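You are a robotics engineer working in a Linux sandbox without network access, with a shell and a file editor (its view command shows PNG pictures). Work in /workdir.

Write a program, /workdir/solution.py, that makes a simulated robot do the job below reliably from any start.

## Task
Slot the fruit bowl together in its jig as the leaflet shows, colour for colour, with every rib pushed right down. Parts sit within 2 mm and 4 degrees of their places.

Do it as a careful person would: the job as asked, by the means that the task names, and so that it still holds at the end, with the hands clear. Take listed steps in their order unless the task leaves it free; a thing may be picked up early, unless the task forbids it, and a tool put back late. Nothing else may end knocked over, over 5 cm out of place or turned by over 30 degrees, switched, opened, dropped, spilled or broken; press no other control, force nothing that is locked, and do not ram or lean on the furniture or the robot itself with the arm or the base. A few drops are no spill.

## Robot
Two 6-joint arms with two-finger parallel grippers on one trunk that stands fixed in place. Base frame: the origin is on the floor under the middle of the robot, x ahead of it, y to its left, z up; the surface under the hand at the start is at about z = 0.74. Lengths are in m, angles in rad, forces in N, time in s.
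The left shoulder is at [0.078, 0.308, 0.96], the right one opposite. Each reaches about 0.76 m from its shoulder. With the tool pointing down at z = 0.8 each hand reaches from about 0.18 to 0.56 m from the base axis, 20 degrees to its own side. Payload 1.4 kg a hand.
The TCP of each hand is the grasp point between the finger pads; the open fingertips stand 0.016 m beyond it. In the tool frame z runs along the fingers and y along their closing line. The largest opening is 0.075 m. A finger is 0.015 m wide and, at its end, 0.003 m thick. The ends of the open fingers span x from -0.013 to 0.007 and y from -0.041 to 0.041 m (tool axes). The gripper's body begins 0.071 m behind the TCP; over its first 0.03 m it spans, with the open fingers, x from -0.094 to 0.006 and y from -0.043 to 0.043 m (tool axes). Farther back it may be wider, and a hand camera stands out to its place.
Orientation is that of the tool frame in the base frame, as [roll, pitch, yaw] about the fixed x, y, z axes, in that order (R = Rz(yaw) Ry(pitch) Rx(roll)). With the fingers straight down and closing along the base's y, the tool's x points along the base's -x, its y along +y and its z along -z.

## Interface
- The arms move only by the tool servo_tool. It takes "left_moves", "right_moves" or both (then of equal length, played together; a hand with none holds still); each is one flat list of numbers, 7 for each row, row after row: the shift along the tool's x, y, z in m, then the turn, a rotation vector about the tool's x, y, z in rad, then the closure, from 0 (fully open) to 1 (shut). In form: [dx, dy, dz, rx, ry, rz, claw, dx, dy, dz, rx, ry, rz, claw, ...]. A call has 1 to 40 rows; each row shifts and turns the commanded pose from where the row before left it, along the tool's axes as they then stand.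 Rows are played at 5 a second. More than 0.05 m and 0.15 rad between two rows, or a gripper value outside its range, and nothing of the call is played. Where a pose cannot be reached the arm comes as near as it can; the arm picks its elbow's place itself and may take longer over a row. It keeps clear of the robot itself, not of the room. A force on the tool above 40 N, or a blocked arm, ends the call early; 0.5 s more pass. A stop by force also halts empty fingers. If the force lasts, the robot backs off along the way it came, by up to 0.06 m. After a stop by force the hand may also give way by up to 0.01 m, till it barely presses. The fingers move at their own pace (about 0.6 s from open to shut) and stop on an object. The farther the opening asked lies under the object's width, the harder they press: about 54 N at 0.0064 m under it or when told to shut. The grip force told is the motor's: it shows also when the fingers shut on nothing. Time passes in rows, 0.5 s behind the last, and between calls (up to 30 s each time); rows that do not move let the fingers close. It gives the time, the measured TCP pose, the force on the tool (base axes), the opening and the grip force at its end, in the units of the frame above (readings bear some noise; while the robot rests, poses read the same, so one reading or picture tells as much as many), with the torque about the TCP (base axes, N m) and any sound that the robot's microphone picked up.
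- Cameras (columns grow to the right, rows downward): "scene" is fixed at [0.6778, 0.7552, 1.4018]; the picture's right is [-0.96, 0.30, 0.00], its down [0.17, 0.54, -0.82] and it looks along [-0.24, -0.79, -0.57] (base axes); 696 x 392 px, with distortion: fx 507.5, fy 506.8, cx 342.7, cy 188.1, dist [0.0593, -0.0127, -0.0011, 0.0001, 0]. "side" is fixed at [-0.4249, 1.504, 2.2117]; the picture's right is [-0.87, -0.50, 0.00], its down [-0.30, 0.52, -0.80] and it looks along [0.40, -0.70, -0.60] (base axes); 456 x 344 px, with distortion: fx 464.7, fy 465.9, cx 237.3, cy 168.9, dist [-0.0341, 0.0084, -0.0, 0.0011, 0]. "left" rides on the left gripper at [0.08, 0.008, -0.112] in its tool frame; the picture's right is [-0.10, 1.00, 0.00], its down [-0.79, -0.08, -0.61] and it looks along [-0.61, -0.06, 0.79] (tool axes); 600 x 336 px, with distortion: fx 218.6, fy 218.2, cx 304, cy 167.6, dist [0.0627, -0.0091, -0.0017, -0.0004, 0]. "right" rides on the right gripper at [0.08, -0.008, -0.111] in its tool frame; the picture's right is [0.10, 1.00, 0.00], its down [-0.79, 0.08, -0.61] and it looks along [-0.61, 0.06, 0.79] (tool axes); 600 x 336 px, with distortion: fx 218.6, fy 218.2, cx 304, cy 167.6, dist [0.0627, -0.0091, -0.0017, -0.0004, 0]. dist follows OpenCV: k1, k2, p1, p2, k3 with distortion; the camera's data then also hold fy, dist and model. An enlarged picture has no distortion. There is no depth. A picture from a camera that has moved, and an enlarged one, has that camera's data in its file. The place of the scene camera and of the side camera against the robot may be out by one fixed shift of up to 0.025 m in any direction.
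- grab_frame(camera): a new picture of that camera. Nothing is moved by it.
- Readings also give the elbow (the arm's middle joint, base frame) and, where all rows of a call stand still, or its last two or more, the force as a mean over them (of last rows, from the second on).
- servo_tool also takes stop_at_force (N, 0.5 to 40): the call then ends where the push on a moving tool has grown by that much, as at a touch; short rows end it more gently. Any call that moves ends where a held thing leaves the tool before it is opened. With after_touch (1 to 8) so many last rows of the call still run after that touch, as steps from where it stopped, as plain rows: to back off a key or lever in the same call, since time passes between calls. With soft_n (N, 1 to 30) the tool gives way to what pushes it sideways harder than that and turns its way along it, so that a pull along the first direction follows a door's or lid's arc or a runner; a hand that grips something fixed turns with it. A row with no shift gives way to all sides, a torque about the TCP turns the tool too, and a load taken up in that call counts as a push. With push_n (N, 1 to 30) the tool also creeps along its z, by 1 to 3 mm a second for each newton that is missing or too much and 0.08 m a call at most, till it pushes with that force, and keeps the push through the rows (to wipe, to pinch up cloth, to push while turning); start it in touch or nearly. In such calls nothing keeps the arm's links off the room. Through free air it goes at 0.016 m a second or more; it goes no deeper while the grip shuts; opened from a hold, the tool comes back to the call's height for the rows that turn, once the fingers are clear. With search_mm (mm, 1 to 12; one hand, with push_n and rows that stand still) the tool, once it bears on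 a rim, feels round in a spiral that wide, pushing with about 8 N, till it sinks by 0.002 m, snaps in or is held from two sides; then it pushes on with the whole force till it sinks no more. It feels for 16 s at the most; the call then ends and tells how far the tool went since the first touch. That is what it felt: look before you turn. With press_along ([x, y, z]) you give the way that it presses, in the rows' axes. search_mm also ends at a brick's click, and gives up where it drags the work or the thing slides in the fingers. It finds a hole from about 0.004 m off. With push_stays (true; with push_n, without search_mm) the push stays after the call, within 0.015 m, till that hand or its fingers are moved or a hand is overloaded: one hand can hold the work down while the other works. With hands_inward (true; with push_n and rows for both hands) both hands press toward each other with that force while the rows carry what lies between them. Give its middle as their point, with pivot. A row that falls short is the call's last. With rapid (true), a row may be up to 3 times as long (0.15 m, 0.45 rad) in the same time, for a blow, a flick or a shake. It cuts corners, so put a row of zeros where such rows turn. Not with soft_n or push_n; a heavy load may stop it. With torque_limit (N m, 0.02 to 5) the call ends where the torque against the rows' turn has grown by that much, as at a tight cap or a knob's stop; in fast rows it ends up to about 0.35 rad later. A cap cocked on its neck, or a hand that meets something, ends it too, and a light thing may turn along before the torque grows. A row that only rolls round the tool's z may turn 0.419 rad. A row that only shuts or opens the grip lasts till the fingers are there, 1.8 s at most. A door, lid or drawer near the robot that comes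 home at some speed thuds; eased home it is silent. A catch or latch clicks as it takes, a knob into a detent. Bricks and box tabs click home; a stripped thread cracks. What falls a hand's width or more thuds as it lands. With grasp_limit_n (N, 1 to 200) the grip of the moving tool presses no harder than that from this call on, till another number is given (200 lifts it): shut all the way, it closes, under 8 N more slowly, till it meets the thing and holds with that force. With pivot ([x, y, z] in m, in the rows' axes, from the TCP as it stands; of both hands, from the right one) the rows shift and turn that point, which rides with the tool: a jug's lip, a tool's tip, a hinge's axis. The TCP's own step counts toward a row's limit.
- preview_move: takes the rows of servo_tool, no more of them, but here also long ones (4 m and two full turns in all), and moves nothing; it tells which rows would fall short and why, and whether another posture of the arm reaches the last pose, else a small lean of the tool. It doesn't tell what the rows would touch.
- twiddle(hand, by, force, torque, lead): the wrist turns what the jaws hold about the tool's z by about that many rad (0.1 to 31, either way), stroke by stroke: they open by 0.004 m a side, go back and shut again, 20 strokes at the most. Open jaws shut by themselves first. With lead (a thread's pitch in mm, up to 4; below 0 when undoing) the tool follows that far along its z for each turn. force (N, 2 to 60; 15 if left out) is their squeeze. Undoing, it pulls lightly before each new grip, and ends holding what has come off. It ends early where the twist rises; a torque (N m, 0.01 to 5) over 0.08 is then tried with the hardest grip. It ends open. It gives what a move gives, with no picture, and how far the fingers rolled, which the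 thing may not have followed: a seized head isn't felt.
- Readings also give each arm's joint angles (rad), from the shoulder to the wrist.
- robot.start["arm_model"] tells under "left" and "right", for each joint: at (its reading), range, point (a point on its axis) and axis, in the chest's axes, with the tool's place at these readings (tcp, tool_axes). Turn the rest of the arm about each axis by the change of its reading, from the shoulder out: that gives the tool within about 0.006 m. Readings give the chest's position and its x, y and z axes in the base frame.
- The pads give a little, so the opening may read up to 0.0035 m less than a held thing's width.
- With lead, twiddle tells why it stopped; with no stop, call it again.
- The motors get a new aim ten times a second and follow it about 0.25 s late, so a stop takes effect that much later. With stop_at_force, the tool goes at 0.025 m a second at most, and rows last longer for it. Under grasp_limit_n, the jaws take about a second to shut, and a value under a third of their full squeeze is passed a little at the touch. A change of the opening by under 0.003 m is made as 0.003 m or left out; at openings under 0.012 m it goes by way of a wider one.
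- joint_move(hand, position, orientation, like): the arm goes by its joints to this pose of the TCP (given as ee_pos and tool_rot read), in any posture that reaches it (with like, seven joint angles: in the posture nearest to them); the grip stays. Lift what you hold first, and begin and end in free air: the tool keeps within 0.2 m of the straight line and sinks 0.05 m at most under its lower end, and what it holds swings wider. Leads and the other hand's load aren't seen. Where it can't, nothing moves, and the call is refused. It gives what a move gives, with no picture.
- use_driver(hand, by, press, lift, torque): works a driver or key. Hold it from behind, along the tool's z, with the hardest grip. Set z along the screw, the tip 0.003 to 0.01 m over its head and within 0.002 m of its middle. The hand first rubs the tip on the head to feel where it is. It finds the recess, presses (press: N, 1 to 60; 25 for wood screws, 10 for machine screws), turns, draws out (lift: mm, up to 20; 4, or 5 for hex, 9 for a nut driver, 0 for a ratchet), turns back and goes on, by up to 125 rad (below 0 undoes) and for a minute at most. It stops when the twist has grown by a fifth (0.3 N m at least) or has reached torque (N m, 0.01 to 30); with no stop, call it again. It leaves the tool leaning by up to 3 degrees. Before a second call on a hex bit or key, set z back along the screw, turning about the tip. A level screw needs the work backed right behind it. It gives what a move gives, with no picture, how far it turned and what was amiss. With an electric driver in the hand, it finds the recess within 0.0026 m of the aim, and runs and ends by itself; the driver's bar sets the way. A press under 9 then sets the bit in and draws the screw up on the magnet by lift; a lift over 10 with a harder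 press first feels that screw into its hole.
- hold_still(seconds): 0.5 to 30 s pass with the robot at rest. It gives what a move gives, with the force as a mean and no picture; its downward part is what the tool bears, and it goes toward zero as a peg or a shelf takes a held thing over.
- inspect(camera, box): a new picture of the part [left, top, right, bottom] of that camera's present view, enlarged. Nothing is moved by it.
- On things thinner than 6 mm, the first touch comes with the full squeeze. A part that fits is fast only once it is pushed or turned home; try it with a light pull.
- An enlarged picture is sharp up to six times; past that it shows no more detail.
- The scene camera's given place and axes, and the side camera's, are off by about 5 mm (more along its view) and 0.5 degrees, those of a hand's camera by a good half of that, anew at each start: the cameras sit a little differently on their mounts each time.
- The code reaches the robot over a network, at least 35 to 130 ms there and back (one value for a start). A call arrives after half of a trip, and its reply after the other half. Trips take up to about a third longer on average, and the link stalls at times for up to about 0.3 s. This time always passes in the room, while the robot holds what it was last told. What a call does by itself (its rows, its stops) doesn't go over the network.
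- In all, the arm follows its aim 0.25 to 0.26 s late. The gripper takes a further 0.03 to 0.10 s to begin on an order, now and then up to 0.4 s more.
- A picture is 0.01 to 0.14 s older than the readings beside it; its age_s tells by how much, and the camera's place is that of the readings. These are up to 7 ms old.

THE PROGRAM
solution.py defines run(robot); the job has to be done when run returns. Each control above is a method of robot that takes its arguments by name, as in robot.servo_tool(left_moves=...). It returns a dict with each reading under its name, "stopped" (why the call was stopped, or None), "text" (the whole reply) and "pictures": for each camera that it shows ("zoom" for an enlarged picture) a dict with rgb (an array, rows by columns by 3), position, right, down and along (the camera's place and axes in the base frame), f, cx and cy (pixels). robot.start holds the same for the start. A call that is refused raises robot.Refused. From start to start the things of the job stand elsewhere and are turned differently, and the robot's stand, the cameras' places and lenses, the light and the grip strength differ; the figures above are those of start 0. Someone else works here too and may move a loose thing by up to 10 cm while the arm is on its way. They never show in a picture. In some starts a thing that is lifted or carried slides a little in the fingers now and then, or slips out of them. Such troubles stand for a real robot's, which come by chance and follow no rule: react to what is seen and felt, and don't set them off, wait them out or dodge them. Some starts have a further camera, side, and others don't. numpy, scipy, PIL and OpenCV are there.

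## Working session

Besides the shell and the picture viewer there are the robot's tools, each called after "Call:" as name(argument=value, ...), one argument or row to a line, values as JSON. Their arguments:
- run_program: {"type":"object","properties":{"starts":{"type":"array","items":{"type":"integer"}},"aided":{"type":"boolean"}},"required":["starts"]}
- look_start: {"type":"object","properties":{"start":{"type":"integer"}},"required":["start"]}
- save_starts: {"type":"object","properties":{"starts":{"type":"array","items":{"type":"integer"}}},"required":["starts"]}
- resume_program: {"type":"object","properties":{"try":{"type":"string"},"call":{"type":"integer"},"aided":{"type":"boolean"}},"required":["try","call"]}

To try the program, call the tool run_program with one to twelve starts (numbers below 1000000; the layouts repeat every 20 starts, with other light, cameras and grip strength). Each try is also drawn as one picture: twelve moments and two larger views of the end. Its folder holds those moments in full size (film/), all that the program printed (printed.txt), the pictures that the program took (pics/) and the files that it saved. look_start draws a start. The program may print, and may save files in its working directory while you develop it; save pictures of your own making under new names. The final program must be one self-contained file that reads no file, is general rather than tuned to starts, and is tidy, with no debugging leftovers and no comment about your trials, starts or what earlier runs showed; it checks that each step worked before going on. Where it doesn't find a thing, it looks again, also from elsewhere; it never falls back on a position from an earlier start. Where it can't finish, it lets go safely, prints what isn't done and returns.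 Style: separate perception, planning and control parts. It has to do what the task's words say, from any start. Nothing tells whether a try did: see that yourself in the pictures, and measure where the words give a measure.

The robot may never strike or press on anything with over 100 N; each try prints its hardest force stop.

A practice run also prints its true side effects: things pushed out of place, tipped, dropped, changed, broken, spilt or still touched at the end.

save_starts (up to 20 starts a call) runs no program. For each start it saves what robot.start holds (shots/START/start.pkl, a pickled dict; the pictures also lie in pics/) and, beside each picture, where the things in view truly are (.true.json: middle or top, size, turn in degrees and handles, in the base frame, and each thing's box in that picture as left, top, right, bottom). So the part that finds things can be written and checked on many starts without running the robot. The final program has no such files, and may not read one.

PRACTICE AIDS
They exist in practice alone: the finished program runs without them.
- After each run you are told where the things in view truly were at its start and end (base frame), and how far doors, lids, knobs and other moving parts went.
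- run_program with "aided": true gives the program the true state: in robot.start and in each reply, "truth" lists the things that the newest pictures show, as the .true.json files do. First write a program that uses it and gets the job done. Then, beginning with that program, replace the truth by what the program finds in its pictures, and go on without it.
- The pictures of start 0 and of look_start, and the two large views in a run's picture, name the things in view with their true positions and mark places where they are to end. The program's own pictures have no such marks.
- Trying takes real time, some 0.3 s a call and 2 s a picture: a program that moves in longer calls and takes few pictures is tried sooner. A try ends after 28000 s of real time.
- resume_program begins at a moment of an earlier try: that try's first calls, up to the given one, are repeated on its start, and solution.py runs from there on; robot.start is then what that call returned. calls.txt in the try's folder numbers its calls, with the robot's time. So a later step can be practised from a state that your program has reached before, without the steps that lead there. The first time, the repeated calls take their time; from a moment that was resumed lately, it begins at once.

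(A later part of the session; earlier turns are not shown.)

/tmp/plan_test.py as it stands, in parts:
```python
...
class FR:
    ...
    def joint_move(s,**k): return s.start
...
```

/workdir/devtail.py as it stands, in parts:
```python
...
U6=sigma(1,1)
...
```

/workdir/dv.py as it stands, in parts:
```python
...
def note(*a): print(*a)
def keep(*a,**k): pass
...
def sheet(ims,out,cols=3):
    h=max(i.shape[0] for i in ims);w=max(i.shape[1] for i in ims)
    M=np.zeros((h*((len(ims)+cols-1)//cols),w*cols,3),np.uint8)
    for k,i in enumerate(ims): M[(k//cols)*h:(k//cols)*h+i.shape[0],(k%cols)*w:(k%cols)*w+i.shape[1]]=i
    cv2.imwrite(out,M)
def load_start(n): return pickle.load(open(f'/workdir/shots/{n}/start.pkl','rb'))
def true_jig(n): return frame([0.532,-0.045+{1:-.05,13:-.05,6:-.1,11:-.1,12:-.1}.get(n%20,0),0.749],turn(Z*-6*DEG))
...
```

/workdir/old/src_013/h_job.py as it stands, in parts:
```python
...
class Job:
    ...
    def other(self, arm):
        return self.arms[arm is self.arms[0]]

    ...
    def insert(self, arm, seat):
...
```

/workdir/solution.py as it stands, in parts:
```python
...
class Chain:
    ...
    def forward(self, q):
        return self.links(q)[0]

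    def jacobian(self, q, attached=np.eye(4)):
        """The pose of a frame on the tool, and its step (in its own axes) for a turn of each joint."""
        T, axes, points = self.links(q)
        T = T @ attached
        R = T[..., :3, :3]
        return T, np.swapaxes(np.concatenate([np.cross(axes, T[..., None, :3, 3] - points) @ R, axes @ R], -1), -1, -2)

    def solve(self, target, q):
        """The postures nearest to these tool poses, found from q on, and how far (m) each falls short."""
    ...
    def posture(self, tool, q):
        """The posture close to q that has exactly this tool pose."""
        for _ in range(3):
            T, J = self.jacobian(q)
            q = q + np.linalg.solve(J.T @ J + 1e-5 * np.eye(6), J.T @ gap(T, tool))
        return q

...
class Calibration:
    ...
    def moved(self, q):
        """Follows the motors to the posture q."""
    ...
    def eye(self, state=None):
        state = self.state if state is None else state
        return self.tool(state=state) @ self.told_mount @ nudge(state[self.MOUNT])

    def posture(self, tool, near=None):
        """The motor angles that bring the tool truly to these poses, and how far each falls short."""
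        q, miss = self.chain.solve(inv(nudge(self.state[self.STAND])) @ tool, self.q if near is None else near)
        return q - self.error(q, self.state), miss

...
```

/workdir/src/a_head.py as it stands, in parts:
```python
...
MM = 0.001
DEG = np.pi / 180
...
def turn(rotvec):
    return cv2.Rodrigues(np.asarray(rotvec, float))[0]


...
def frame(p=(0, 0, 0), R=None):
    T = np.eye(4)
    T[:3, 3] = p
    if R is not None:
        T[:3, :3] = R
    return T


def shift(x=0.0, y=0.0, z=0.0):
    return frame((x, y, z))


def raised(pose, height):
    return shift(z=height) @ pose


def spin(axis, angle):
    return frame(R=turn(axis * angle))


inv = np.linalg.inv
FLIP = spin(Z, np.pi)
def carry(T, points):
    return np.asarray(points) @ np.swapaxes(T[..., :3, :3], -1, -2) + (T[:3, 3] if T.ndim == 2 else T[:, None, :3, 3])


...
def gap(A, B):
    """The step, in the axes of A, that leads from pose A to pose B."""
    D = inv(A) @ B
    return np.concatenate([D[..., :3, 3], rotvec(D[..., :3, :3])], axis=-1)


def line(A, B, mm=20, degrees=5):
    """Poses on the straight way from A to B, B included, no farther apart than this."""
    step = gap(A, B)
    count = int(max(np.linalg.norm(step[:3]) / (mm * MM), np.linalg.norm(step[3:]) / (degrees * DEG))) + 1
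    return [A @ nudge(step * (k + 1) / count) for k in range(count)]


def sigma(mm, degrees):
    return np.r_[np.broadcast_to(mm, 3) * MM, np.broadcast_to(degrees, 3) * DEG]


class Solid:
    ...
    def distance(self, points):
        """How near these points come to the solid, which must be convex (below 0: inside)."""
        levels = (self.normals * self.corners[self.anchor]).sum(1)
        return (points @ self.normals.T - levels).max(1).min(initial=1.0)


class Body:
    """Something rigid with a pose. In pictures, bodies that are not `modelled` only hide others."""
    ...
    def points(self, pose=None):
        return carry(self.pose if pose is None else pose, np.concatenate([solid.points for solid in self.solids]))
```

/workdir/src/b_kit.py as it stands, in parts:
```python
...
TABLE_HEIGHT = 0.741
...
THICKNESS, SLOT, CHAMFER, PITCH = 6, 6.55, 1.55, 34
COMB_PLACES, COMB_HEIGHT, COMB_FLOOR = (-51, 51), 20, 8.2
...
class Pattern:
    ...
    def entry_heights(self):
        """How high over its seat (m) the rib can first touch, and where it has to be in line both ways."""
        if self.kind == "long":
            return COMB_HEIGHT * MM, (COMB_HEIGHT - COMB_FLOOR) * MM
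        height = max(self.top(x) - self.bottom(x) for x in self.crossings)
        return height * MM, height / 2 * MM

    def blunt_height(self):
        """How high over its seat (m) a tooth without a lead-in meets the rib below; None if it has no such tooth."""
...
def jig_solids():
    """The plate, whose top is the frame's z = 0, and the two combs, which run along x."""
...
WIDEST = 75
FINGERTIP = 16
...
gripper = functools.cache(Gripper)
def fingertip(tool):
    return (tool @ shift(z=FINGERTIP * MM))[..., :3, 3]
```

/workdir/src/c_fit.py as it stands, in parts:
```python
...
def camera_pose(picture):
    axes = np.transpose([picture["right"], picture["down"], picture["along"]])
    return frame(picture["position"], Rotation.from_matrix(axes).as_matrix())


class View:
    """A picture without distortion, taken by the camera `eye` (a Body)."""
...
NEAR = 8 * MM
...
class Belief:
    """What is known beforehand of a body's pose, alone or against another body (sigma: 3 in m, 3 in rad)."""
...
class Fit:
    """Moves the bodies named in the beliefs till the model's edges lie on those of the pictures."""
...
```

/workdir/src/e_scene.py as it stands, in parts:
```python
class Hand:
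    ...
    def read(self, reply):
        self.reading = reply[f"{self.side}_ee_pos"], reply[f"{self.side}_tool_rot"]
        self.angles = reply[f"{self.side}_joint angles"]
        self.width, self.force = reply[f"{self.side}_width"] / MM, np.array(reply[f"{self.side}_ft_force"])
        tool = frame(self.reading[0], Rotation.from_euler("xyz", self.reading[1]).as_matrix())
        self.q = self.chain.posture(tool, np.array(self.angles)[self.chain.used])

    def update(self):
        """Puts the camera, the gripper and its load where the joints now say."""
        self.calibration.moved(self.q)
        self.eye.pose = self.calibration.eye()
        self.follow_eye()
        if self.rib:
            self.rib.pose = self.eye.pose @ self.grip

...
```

```bash
cd /workdir && cat > src/f_plan.py <<'EOF'
# ======================================================================================
# Planning: room and reach
# ======================================================================================

AMPLE = 30 * MM


def tool_pose(position, heading, tilt):
    """The fingers point down, swung by `tilt` toward `heading`; the camera is behind them."""
    return frame(position, turn(Z * heading) @ turn(-Y * tilt) @ np.diag([-1.0, 1.0, -1.0]))


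def corners(solids):
    return np.concatenate([solid.corners for solid in solids])


def nearby(points, pose, distance):
    return points[np.linalg.norm(points - pose[:3, 3], axis=1) < distance]


def clearance(solids, pose, points):
    """The least distance (m) between convex solids at this pose and the points, or AMPLE if that is less."""
    extent, local = corners(solids), carry(inv(pose), points)
    local = local[((local > extent.min(0) - AMPLE) & (local < extent.max(0) + AMPLE)).all(1)]
    return min([AMPLE] + [solid.distance(local) for solid in solids])


def room(solids, pose, points):
    """The clearance from the points and from the table."""
    return min(carry(pose, corners(solids))[:, 2].min() - TABLE_HEIGHT, clearance(solids, pose, points))


def crowding(distance, least=1.5 * MM):
    return np.inf if distance < least else (max(0, 10 - distance / MM) / 3.5) ** 2


def strain(arm, tools):
    """How awkward these tool poses are for an arm: 0 if easy, infinite if out of reach."""
    q, miss = arm.calibration.posture(tools, arm.chain.rest)
    margin = np.minimum(q - arm.chain.low, arm.chain.high - q)
    cost = ((np.maximum(0, 0.25 - margin) / 0.15) ** 2).sum(-1)
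    cost = cost + (np.maximum(0, 1.05 - q[..., 2]) / 0.2) ** 2 + (np.maximum(0, 0.85 - q[..., 2]) / 0.1) ** 2
    return np.where(miss < 0.5 * MM, cost, np.inf)


def ranked(costs):
    """The indices of the finite costs, the lowest first."""
    return np.argsort(costs)[:np.isfinite(costs).sum()]


def rest_pose(arm):
    return tool_pose((0.28, 0.36 * arm.outward, TABLE_HEIGHT + 0.24), -30 * arm.outward * DEG, 12 * DEG)


def gaze(arm, target, heading, elevation, distance):
    """The tool pose whose camera sees the target from so far off, in the half of its picture free of fingers."""
    tool = tool_pose((0, 0, 0), heading, 70 * DEG - elevation)
    sight = turn(Z * heading) @ (np.cos(elevation), 0, -np.sin(elevation))
    tool[:3, 3] = target - distance * sight - (tool @ arm.calibration.told_mount)[:3, 3]
    return tool


def vantage(arm, target, points, inward, elevation, distance, normal=None):
    """An easy pose, clear of the points, from which the camera sees the target about as wished (degrees, mm).

    A face with the given normal is not to be seen edge-on.
    """
    tools, costs = [], []
    for aside, up, back in itertools.product(range(-50, 51, 10), (-6, 0, 8, 16), (-40, 0, 40, 80)):
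        heading = (aside - inward * arm.outward) * DEG
        tools.append(gaze(arm, target, heading, (elevation + up) * DEG, (distance + back) * MM))
        costs.append((aside / 20) ** 2 + (up / 10) ** 2 + (back / (50 if back > 0 else 25)) ** 2)
    tools = np.array(tools)
    costs = costs + strain(arm, tools)
    if normal is not None:
        sights = (tools @ arm.calibration.told_mount)[:, :3, 3] - target
        costs += (np.maximum(0, 0.45 - np.abs(sights @ normal) / np.linalg.norm(sights, axis=1)) / 0.1) ** 2
    return next((tools[k] for k in ranked(costs) if room(gripper(WIDEST).solids, tools[k], points) >= AMPLE), None)


def travel_room(arm, tool, points):
    """The room round the hand and the rib in it, if it were at this pose."""
    space = room(arm.body.solids, tool, points)
    return min(space, room([arm.rib.pattern.hull], tool @ inv(arm.hold()), points)) if arm.rib else space


def ways(arm, goal, points):
    """Gives rows of postures that lead up, across and down to the goal; low and roomy ones first."""
    calibration, start, wanted = arm.calibration, arm.body.pose, 20 * MM
    middles = [None] + [calibration.posture(raised(rest_pose(arm), 0.04) @ spin(Z, twist * DEG))[0] for twist in (0, -50, 50)]

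    def leg(end, height):
        """The postures from an end upward, as far as it is in reach, and how much of the end's room they keep."""
        q, miss = calibration.posture(np.array([end] + line(end, raised(end, max(0, height - end[2, 3])), 12)))
        q = q[:max(1, np.argmax(np.r_[miss, 1] > 6 * MM))]
        spaces = [travel_room(arm, tool, points) for tool in calibration.tool(q)]
        return q, min(spaces) / min(spaces[0], wanted) if spaces[0] > 2 * MM else 1.0

    tight = []
    for middle, height in itertools.product(middles, min(start[2, 3], goal[2, 3]) + np.arange(0, 200, 20) * MM):
        if middle is None or height > max(start[2, 3], goal[2, 3]) + 40 * MM:
            (up, kept_up), (down, kept_down) = leg(start, height), leg(goal, height)
            stops = [up[-1], down[-1]] if middle is None else [up[-1], middle, down[-1]]
            across = np.concatenate([np.linspace(a, b, 2 + int(np.abs(b - a).max() / 0.04)) for a, b in zip(stops, stops[1:])])
            share = min(kept_up, kept_down, *(travel_room(arm, tool, points) / wanted for tool in calibration.tool(across)))
            way = np.r_[up, across, down[::-1]]
            if share > 0.85:
                note("way", arm.side, round(share, 2), round(height, 3), middle is not None)
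                yield way
            elif share > 0.25:
                tight.append((share, way))
    for share, way in sorted(tight, key=lambda entry: -entry[0]):
        note("way tight", arm.side, round(share, 2))
        yield way


def correction(jacobian, error, tolerance):
    """The joint turns that best remove an error, leaving alone joints whose friction would do more harm than good."""
    J, error = jacobian / tolerance[:, None], error / tolerance
    harm = (J ** 2).sum(0) * (np.array([1.6, 4, 3, 2, 2, 2]) * 1e-3) ** 2
    best = np.inf, None
    for chosen in map(np.array, itertools.product((0, 1), repeat=6)):
        K = J * chosen
        turns = np.linalg.solve(K.T @ K + np.eye(6) / 0.2 ** 2, K.T @ error)
        cost = ((error - K @ turns) ** 2).sum() + harm @ chosen
        if cost < best[0] and chosen.any():
            best = cost, turns
    return best[1]


# ======================================================================================
# Planning: holds on a rib (tool poses in the rib's frame) and its route to the seat
# ======================================================================================

# How much wider (mm) than the rib the fingers stand to pick it up, to hand it over and to let it go in the bowl.
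PICK_PLAY, HANDOVER_PLAY, RELEASE_PLAY = 14, 24, 8


def span(pattern, hold):
    """How wide (mm) the rib is between the fingers."""
    x = fingertip(hold)[0] / MM
    return THICKNESS if by_faces(hold) else round(pattern.top(x) - pattern.bottom(x))


def backed(hold, distance):
    """The pose, so far off, from which the open fingers slide onto a hold."""
    return raised(hold, distance) if by_faces(hold) and hold[2, 2] < -0.4 else hold @ shift(z=-distance)


def pinch(x, z, tilt):
    """The hold by the faces with the fingertips at this place (mm) that heads along the rib's x."""
    return tool_pose((x * MM, 0, z * MM), 0, tilt * DEG) @ shift(z=-FINGERTIP * MM)


@functools.cache
def pinches(pattern):
    """The holds from above, by which a rib can be set in, and their costs."""
    holds, costs = [], []
    for tilt, x, bite in itertools.product(range(0, 61, 5), np.arange(-110.5, 52, 8.5), (10, 14, 20)):
        hold = pinch(x, pattern.top(x) - bite, tilt)
        space = clearance(gripper(THICKNESS + HANDOVER_PLAY).housing, hold, pattern.solid.points)
        on_slot = pattern.kind == "long" and np.abs(pattern.crossings - x).min() < 6 and bite < 20
        if abs(x) < pattern.half_length - 20 and space > 4 * MM and not on_slot:
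            holds.append(hold)
            costs.append(crowding(space) + ((20 - bite) / 8) ** 2 + ((tilt - 25) / 22) ** 2)
    return np.array(holds), np.array(costs)


@functools.cache
def rescue_holds(pattern):
    """Holds for a rib that has fallen, by its faces from any side or by its edges, and their costs."""
    holds, costs = [], []
    for x in np.r_[pattern.crossings[0] - PITCH, pattern.crossings] + PITCH / 2:
        top, bottom = pattern.top(x), pattern.bottom(x)
        if abs(x) > pattern.half_length - 15:
            continue
        for tilt, part in itertools.product(range(0, 360, 10), (0.3, 0.5, 0.7)):
            holds.append(pinch(x, bottom + part * (top - bottom), tilt))
            costs.append((x / 80) ** 2 + 2 * (part != 0.5))
        slope = np.arctan((pattern.top(x + 1) - top + pattern.bottom(x + 1) - bottom) / 2)
        if abs(slope) < 12 * DEG:
            middle = shift(x * MM, 0, (top + bottom) / 2 * MM) @ spin(Y, -slope) @ spin(X, 90 * DEG)
            for heading, tilt, beyond in itertools.product((0, np.pi), range(-20, 51, 10), (0, 7)):
                depth = THICKNESS / 2 + beyond - 6.5 * abs(np.sin(tilt * DEG))
                holds.append(middle @ tool_pose((0, 0, -depth * MM), heading, tilt * DEG) @ shift(z=-FINGERTIP * MM))
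                costs.append((x / 45) ** 2 + (tilt / 30) ** 2 + 2 * (beyond == 0))
    spaces = [clearance(gripper(WIDEST).housing, hold, pattern.solid.points) for hold in holds]
    return np.array(holds), np.add(costs, [crowding(space, 6 * MM) for space in spaces])


def leaning(seat, height, lean):
    """A rib's pose so high over its seat, leaning as far toward `lean` as the combs allow there."""
    engaged = max(0.1, COMB_HEIGHT - COMB_FLOOR - CHAMFER - height / MM)
    most = 0.9 * (SLOT - THICKNESS) / engaged
    pivot = shift(z=COMB_FLOOR * MM)
    return raised(seat, height) @ pivot @ spin(X, np.clip(lean, -most, most)) @ inv(pivot)


def way_in(pattern, seat, lean, low, rocking):
    """The rib's poses from the mouth of its slots down to the height `low`, rocking lengthwise if need be."""
    gate = pattern.entry_heights()[1]
    catch = pattern.blunt_height() or (gate if rocking else -np.inf)
    heights = np.r_[np.arange(gate + 2 * MM, low, -1.5 * MM), low]
    return [leaning(seat, height, lean) @ shift(x=1.5 * MM * (-1) ** k * (-6 * MM < height - catch < 5 * MM))
            for k, height in enumerate(heights)]


def release_height(pattern, tool, points):
    """How high over this pose the fingers stop, so as to keep clear of the points with the rib well in its slots."""
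    most = 0.42 * pattern.entry_heights()[1]
    solids = gripper(THICKNESS + RELEASE_PLAY).solids
    return next((h for h in np.arange(0, most, MM) if room(solids, raised(tool, h), points) > 0.5 * MM), most)


def passing(holds):
    """Roughly the cost of a handover from each of these holds (rows) to each, the hands facing each other."""
    ahead = carry(holds, corners(gripper(THICKNESS + HANDOVER_PLAY).solids))[..., 0].max(1)
    apart = -np.add.outer(ahead, ahead) / MM
    cost = Route.HANDOVER + (np.maximum(0, 45 - apart) / 15) ** 2 + (fingertip(holds)[:, :1] / (120 * MM)) ** 2
    return np.where(apart > 20, cost, np.inf)


@functools.cache
def attitudes():
    """Ways in which a rib may be held out, and how much each departs from upright."""
    angles = np.array(list(itertools.product(range(-180, 180, 15), (-50, -25, 0, 25, 50), range(0, 360, 10))))
    poses = np.tile(np.eye(4), (len(angles), 1, 1))
    poses[:, :3, :3] = Rotation.from_euler("xyz", angles, degrees=True).as_matrix()
    return poses, (angles[:, 0] / 90) ** 2 + (angles[:, 1] / 20) ** 2


def unease(arm, hold):
    """For each of the attitudes, a first guess at how badly it suits an arm with this hold."""
    easy = tool_pose((0, 0, 0), -75 * arm.outward * DEG, 25 * DEG)
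    turned = easy[:3, :3].T @ attitudes()[0][:, :3, :3] @ hold[:3, :3]
    return 5 * (1 - turned[:, 2, 2]) + 2 * (1 - turned[:, 1, 1])


class Route:
    """The best ways for a rib to get to its seat, from where it is or from a hold, by handovers if need be."""

    HANDOVER, RESCUE = 3.5, 20

    def __init__(self, arms, pattern, seat, jig, points):
        self.arms, self.pattern, self.points = arms, pattern, points
        self.holds, self.costs = pinches(pattern)
        self.near = nearby(points, seat, 0.2)
        self.spots = jig.pose[:3, 3] + np.array(list(itertools.product((-120, -80, -40), (-80, -40, 0, 40, 80), (105, 160)))) * MM
        self.spot_costs = (((self.spots - jig.pose[:3, 3]) / MM - (-70, 0, 105)) ** 2 / (80 ** 2, 100 ** 2, 50 ** 2)).sum(1)
        # A long rib may lean as it enters the combs, which spares the arm some reach.
        leans = np.array((0, -4, 4, -8, 8, -12, 12) if pattern.kind == "long" else (0,)) * DEG
        self.entries = [(pose, lean) for pose in (seat, seat @ FLIP) for lean in leans]
        self.passing = passing(self.holds)
        own = {arm: self.setting(arm, self.holds).min(0) + self.costs for arm in arms}
        self.onward = {arm: np.minimum(own[arm], self.costs + (self.passing + own[arm.partner]).min(1)) for arm in arms}

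    def setting(self, arm, holds, least=1.5 * MM):
        """The cost of setting the rib in by each entry (rows) with each hold."""
        gate, solids = self.pattern.entry_heights()[1], gripper(THICKNESS + RELEASE_PLAY).solids
        table = np.array([strain(arm, leaning(seat, gate, lean) @ holds) + 0.55 * abs(lean) / DEG for seat, lean in self.entries])
        lifts = (0, 4) if self.pattern.kind == "long" else (4, 8, 11)
        for k in ranked(table.min(0)):
            row = table[:, k].argmin()
            tool = self.entries[row][0] @ holds[k]
            cost = min(crowding(room(solids, raised(tool, lift * MM), self.near), least) + (lift / 7) ** 2 for lift in lifts)
            table[:, k] = np.where(np.arange(len(table)) == row, table[row, k] + cost, np.inf)
        return table + (fingertip(holds)[:, 0] / (45 * MM)) ** 2

    def picks(self, rib):
        """The best few (arm, rib pose, hold) to pick the rib up with, each with an arm or a side of its own."""
        near, (odd_holds, odd_costs) = nearby(self.points, rib.pose, 0.3), rescue_holds(self.pattern)
        holds, found = np.r_[self.holds, odd_holds], []
        for arm, pose in itertools.product(self.arms, (rib.pose, rib.pose @ FLIP)):
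            onward = np.minimum(self.onward[arm], (self.passing + self.onward[arm.partner]).min(1))
            costs = np.r_[self.costs + np.minimum(onward, 2 * self.RESCUE), odd_costs + self.RESCUE]
            costs[(pose @ holds)[:, 2, 2] > -0.45] = np.inf
            usable = ranked(costs)
            if len(usable):
                costs[usable] += strain(arm, pose @ holds[usable])
            best, choice = np.inf, None
            for k in ranked(costs):
                if costs[k] >= best:
                    break
                solids = gripper(span(self.pattern, holds[k]) + PICK_PLAY).solids
                cost = costs[k] + crowding(min(room(solids, pose @ backed(holds[k], back * MM), near) for back in (3, 20, 45)))
                if cost < best and np.isfinite(strain(arm, pose @ backed(holds[k], 45 * MM))):
                    best, choice = cost, (arm, pose, holds[k])
            if choice:
                found.append((best, choice))
        note("pick costs", np.array(sorted(entry[0] for entry in found)))
        return [choice for _, choice in sorted(found, key=lambda entry: entry[0])]

    def meeting(self, giver, given, taken):
        """The cost and the pose of the best place in free air to hand the rib over from one hold to another."""
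        taker, (poses, costs) = giver.partner, attitudes()
        costs = costs + unease(giver, given) + unease(taker, taken)
        chosen = np.argsort(costs)[:24]
        places = np.concatenate([frame(spot) @ poses[chosen] for spot in self.spots])
        costs = np.add.outer(self.spot_costs, costs[chosen] - costs.min()).ravel()
        wrists = [(places @ hold @ shift(z=-0.2))[:, 1, 3] for hold in (given, taken)]
        costs[(wrists[0] - wrists[1]) * giver.outward < 0.17] = np.inf
        for arm, hold, back in itertools.product((giver, taker), (given, taken), (0, 45 * MM)):
            usable = ranked(costs)
            if (arm is giver) == (hold is given) and len(usable):
                costs[usable] += strain(arm, places[usable] @ backed(hold, back))
        for k in ranked(costs):
            parts = [([self.pattern.hull], places[k])] + [(gripper(WIDEST).solids, places[k] @ hold) for hold in (given, taken)]
            if all(room(solids, pose, self.points) > 22 * MM for solids, pose in parts):
                return costs[k], places[k]
        return np.inf, None

    def handover(self, giver, given):
        """The cost of the best handover from this hold on, its place and the other hand's hold."""
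        taker, holds = giver.partner, np.r_[self.holds, FLIP @ self.holds]
        costs = self.HANDOVER + np.tile(self.onward[taker], 2)
        giving = Body(gripper(min(WIDEST, span(self.pattern, given) + HANDOVER_PLAY)).solids)
        before, after = giving.points(given), giving.points(backed(given, 40 * MM))
        solids, guesses = gripper(THICKNESS + HANDOVER_PLAY).solids, np.zeros(len(holds))
        attitude_costs = attitudes()[1] + unease(giver, given)
        for k in ranked(costs):
            space = min(clearance(solids, holds[k], np.r_[before, after]), clearance(solids, backed(holds[k], 45 * MM), before))
            costs[k] += ((AMPLE - space) / (6 * MM)) ** 2 if space > 15 * MM else np.inf
            guesses[k] = (attitude_costs + unease(taker, holds[k])).min()
        best = np.inf, np.inf, None, None
        for k in ranked(costs + guesses)[:40:4]:
            if costs[k] + guesses[k] < best[0] - 1:
                effort, place = self.meeting(giver, given, holds[k])
                best = min(best, (costs[k] + guesses[k] + effort, costs[k], place, holds[k]), key=lambda entry: entry[0])
        note("handover %.1f %.1f" % best[:2])
        return best[1:]

    def next_step(self, arm, hold):
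        """What to do with the rib in this hold: ("set in", seat, lean), ("hand over", place, hold) or None."""
        direct = self.setting(arm, hold[None], least=-MM)[:, 0] if by_faces(hold) else np.array([np.inf])
        note("next step %.1f" % direct.min(), arm.side, fingertip(hold) / MM)
        if not direct.min() < self.HANDOVER + self.onward[arm.partner].min() + 2:
            cost, place, taken = self.handover(arm, hold)
            if cost + 2 < direct.min():
                return "hand over", place, taken
        return ("set in", *self.entries[direct.argmin()]) if np.isfinite(direct.min()) else None


def pressing_pose(arms, rib, points):
    """The best (arm, tool pose) to touch the rib's higher half with shut fingertips; None if there is no way."""
    best, choice = np.inf, None
    for arm, pose in itertools.product(arms, (rib.pose, rib.pose @ FLIP)):
        wish = np.clip(pose[2, 0] / (0.5 * DEG), -1, 1) * 70
        places = [(x, tilt) for x in np.arange(-102, 103, 17) for tilt in range(0, 51, 10)
                  if np.abs(rib.pattern.crossings - x).min() > 6 and abs(x) < rib.pattern.half_length - 10]
        tools = pose @ np.array([pinch(x, rib.pattern.top(x), tilt) for x, tilt in places])
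        costs = strain(arm, tools) + [((x - wish) / 30) ** 2 + (tilt / 25) ** 2 for x, tilt in places]
        for tool, cost in zip(tools, costs):
            if cost < best and room(gripper(0).solids, raised(tool, 8 * MM), np.r_[points, rib.points()]) > 2 * MM:
                best, choice = cost, (arm, tool)
    return choice


def resting_place(arm, points):
    """A tool pose that has the held rib lying as flat as it can on a free part of the table; None if there is none."""
    hull, solids = arm.rib.pattern.hull, arm.body.solids
    spots = itertools.product(np.arange(0.36, 0.62, 0.04), np.arange(-0.3, 0.61, 0.06) * arm.outward, [0])
    poses = attitudes()[0][(attitudes()[0][:, 2, 0] ** 2 < 0.01) & ((attitudes()[0] @ arm.hold())[:, 2, 2] < -0.75)][::3]
    lowest = np.minimum(carry(poses, hull.corners)[..., 2].min(1), carry(poses @ arm.hold(), corners(solids))[..., 2].min(1))
    poses = np.array([raised(pose, TABLE_HEIGHT - low) for pose, low in zip(poses, lowest)])
    places = np.concatenate([frame(spot) @ poses for spot in spots])
    tools = places @ arm.hold()
    costs = strain(arm, tools) + 5 * (1 - np.abs(places[:, 2, 1])) + np.linalg.norm(tools[:, :3, 3] - arm.body.pose[:3, 3], axis=1)
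    return next((tools[k] for k in ranked(costs)
                 if min(clearance([hull], places[k], points), clearance(solids, tools[k], points)) > 25 * MM), None)


EOF
cat > src/g_control.py <<'EOF'
# ======================================================================================
# Control: one arm
# ======================================================================================

class Trouble(Exception):
    """A step did not work."""


class Arm(Hand):
    """Moves one hand to true poses, making up for the friction in its soft joints."""

    LAG = np.array([4.5, 15, 9, 7, 9, 7]) * 1e-3

    def __init__(self, robot, side):
        super().__init__(robot.start, side)
        self.robot = robot
        self.lag = np.array([-self.LAG, self.LAG])
        self.take_aim()

    def take_aim(self):
        """Makes the commanded pose a known one: the pose that the hand has."""
        self.aim = self.q
        with contextlib.suppress(self.robot.Refused):
            self.read(self.robot.joint_move(hand=self.side, position=list(self.reading[0]),
                                            orientation=list(self.reading[1]), like=list(self.angles)))
        self.update()

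    def rows(self, poses):
        return np.c_[gap(poses[:-1], poses[1:]), np.full(len(poses) - 1, 1 - self.opening / WIDEST)]

    def can_follow(self, postures):
        """Asks the robot whether the arm would get through these postures without meeting itself or the other."""
        some = postures[np.linspace(0, len(postures) - 1, min(len(postures), 36)).astype(int)]
        rows = self.rows(self.chain.forward(np.r_[[self.aim], some]))
        try:
            return "fall short" not in self.robot.preview_move(**{f"{self.side}_moves": rows.ravel().tolist()})["text"]
        except self.robot.Refused:
            return False

    def play(self, aims):
        """Commands these postures, one a row."""
        poses = [self.chain.forward(self.aim)]
        for pose in self.chain.forward(np.array(aims)):
            poses += line(poses[-1], pose, 45, 8)
        rows = self.rows(np.array(poses))
        for part in np.array_split(rows, (len(rows) + 39) // 40):
            reply = self.robot.servo_tool(**{f"{self.side}_moves": part.ravel().tolist()})
            fault = reply["stopped"] or ("out of reach" in reply["text"] and "the pose is out of reach")
            if fault:
                break
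        self.aim = aims[-1]
        for arm in (self, self.partner):
            arm.read(reply)
            arm.update()
            if fault:
                arm.take_aim()
        keep("play", self, reply)
        for arm in (self, self.partner):
            if arm.rib and arm.width < THICKNESS / 2:
                rib, arm.rib = arm.rib, None
                raise Trouble(f"the {rib.pattern.name} slipped out of the {arm.side} hand")
        if fault:
            raise Trouble(f"the {self.side} arm's move ended early ({fault})")

    def set_opening(self, opening):
        self.opening = min(opening, WIDEST)
        self.play([self.aim] * 2)

    def let_go(self, play):
        self.rib = None
        self.set_opening(round(self.width + 0.7) + play)

    def follow(self, postures, speed=25, free=True):
        """Goes through these postures, gently at both ends, at up to `speed` mm a row."""
        path = np.r_[[self.q], postures]
        poses = self.chain.forward(path)
        length = np.r_[0, np.cumsum(np.linalg.norm(gap(poses[:-1], poses[1:]) * (1, 1, 1, 0.2, 0.2, 0.2), axis=1))]
        pace = np.linspace(0, 1, int(1.5 * length[-1] / (speed * MM)) + 3)
        stations = length[-1] * pace ** 2 * (3 - 2 * pace)
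        path = np.transpose([np.interp(stations, length, angles) for angles in path.T])
        lead, swing = np.clip(self.aim - self.q, *self.lag), self.lag[1] - self.lag[0]
        stroke, aims = np.zeros(6), []
        for before, q in zip(path, path[1:]):
            lead = np.clip(lead + swing * (q - before) / 0.002, *self.lag)
            stroke = np.clip(stroke + (q - before) / 0.004, -1, 1)
            aims.append(q + lead)
            self.calibration.moved(before)
        self.play(aims)
        if free:
            self.learn_lag(np.where(np.abs(stroke) == 1, stroke, 0))

    def move(self, tools, speed=25, free=True):
        """Goes through these true tool poses."""
        self.follow(self.calibration.posture(np.array(tools))[0], speed, free)

    def move_straight(self, tool, speed=12, free=True):
        self.move(line(self.body.pose, tool, 5), speed, free)

    def rise(self, height):
        self.move_straight(raised(self.body.pose, height), 15, free=False)

    def learn_lag(self, sense):
        for joint in np.flatnonzero(sense):
            way = int(sense[joint] > 0)
            seen = np.clip(sense[joint] * (self.aim - self.q)[joint], 0, 2.2 * self.LAG[joint])
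            self.lag[way, joint] += 0.3 * (sense[joint] * seen - self.lag[way, joint])

    def settle(self, goal, tolerance, tries):
        """Brings the held rib, or else the tool, toward a pose close by, till it is within the tolerance."""
        attached = inv(self.hold()) if self.rib else np.eye(4)
        for _ in range(tries):
            error = gap(self.body.pose @ attached, goal)
            note("  settle", self.side, error / U6)
            if (np.abs(error) < tolerance).all():
                return
            turns = correction(self.chain.jacobian(self.q, attached)[1], error, tolerance)
            sense = np.where(np.abs(turns) > 4e-4, np.sign(turns), 0)
            play = self.calibration.play + sense * self.calibration.BACKLASH
            lead = np.clip(sense * (self.aim - self.q), np.abs(self.lag[(sense > 0).astype(int), range(6)]), 3 * self.LAG)
            aim = np.where(sense == 0, (self.q + self.lag.mean(0) + self.aim) / 2, self.q + turns + play + sense * lead)
            self.play([(aim + self.aim) / 2, aim])

    def view(self, focus=None):
        """A picture of the hand's camera, enlarged round the points `focus` if they are given."""
        if focus is None:
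            picture = self.robot.grab_frame(camera=self.side)["pictures"][self.side]
        else:
            size = np.array(self.camera["rgb"].shape[1::-1])
            seen = carry(inv(self.eye.pose), focus)
            pixels = seen[:, :2] / np.maximum(seen[:, 2:], NEAR) * self.camera["f"] + (self.camera["cx"], self.camera["cy"])
            extent = size * np.clip(((pixels.max(0) - pixels.min(0) + 16) / size).max(), 0.25, 0.9)
            low = np.clip((pixels.max(0) + pixels.min(0) - extent) / 2, 0, size - extent)
            box = np.r_[low, low + extent].round().astype(int).tolist()
            picture = self.robot.inspect(camera=self.side, box=box)["pictures"]["zoom"]
        self.q = self.chain.posture(camera_pose(picture) @ inv(self.calibration.told_mount), self.q)
        self.update()
        return View(picture, self.eye, picture["f"] / self.camera["f"])


EOF
```

```text
(no output)
```

```bash
cd /workdir && cat > /tmp/leaf.py <<'EOF'
import sys;sys.path.insert(0,'/workdir')
from dv import *
# draw the keep-out zones on scene pictures
ims=[]
for n in (2,3,6,12,13,15):
    st=load_start(n);p=st['pictures']['scene'];eye=Body(pose=camera_pose(p));v=View(p,eye)
    jig=Body(jig_solids(),true_jig(n))
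    Fit([v],[jig],[Belief(eye,sigma(15,0.6))],(16,12,8,5,3))
    im=np.clip(v.rgb,0,255).astype(np.uint8)[:,:,::-1].copy()
    def poly(P,c):
        q=v.pixels(carry(inv(eye.pose),P));cv2.polylines(im,[np.round(q).astype(np.int32)],False,c,1)
    for u in (130,180): poly(carry(jig.pose,np.array([(u+130,230,252),(u,230,-8),(u,-300,-8),(u+130,-300,252),(u+130,230,252)])*MM),(0,0,255) if u==130 else (255,0,0))
    for z in (0.741,0.771): poly(np.array([(0.33,-0.5,z),(0.33,0.5,z)]),(0,255,0))
    poly(np.array([(0.25,-0.5,0.741),(0.25,0.5,0.741)]),(0,255,255))
    ims.append(im)
sheet(ims,'/workdir/m1.png',2)
EOF
python3 /tmp/leaf.py
```

```text
(no output)
```

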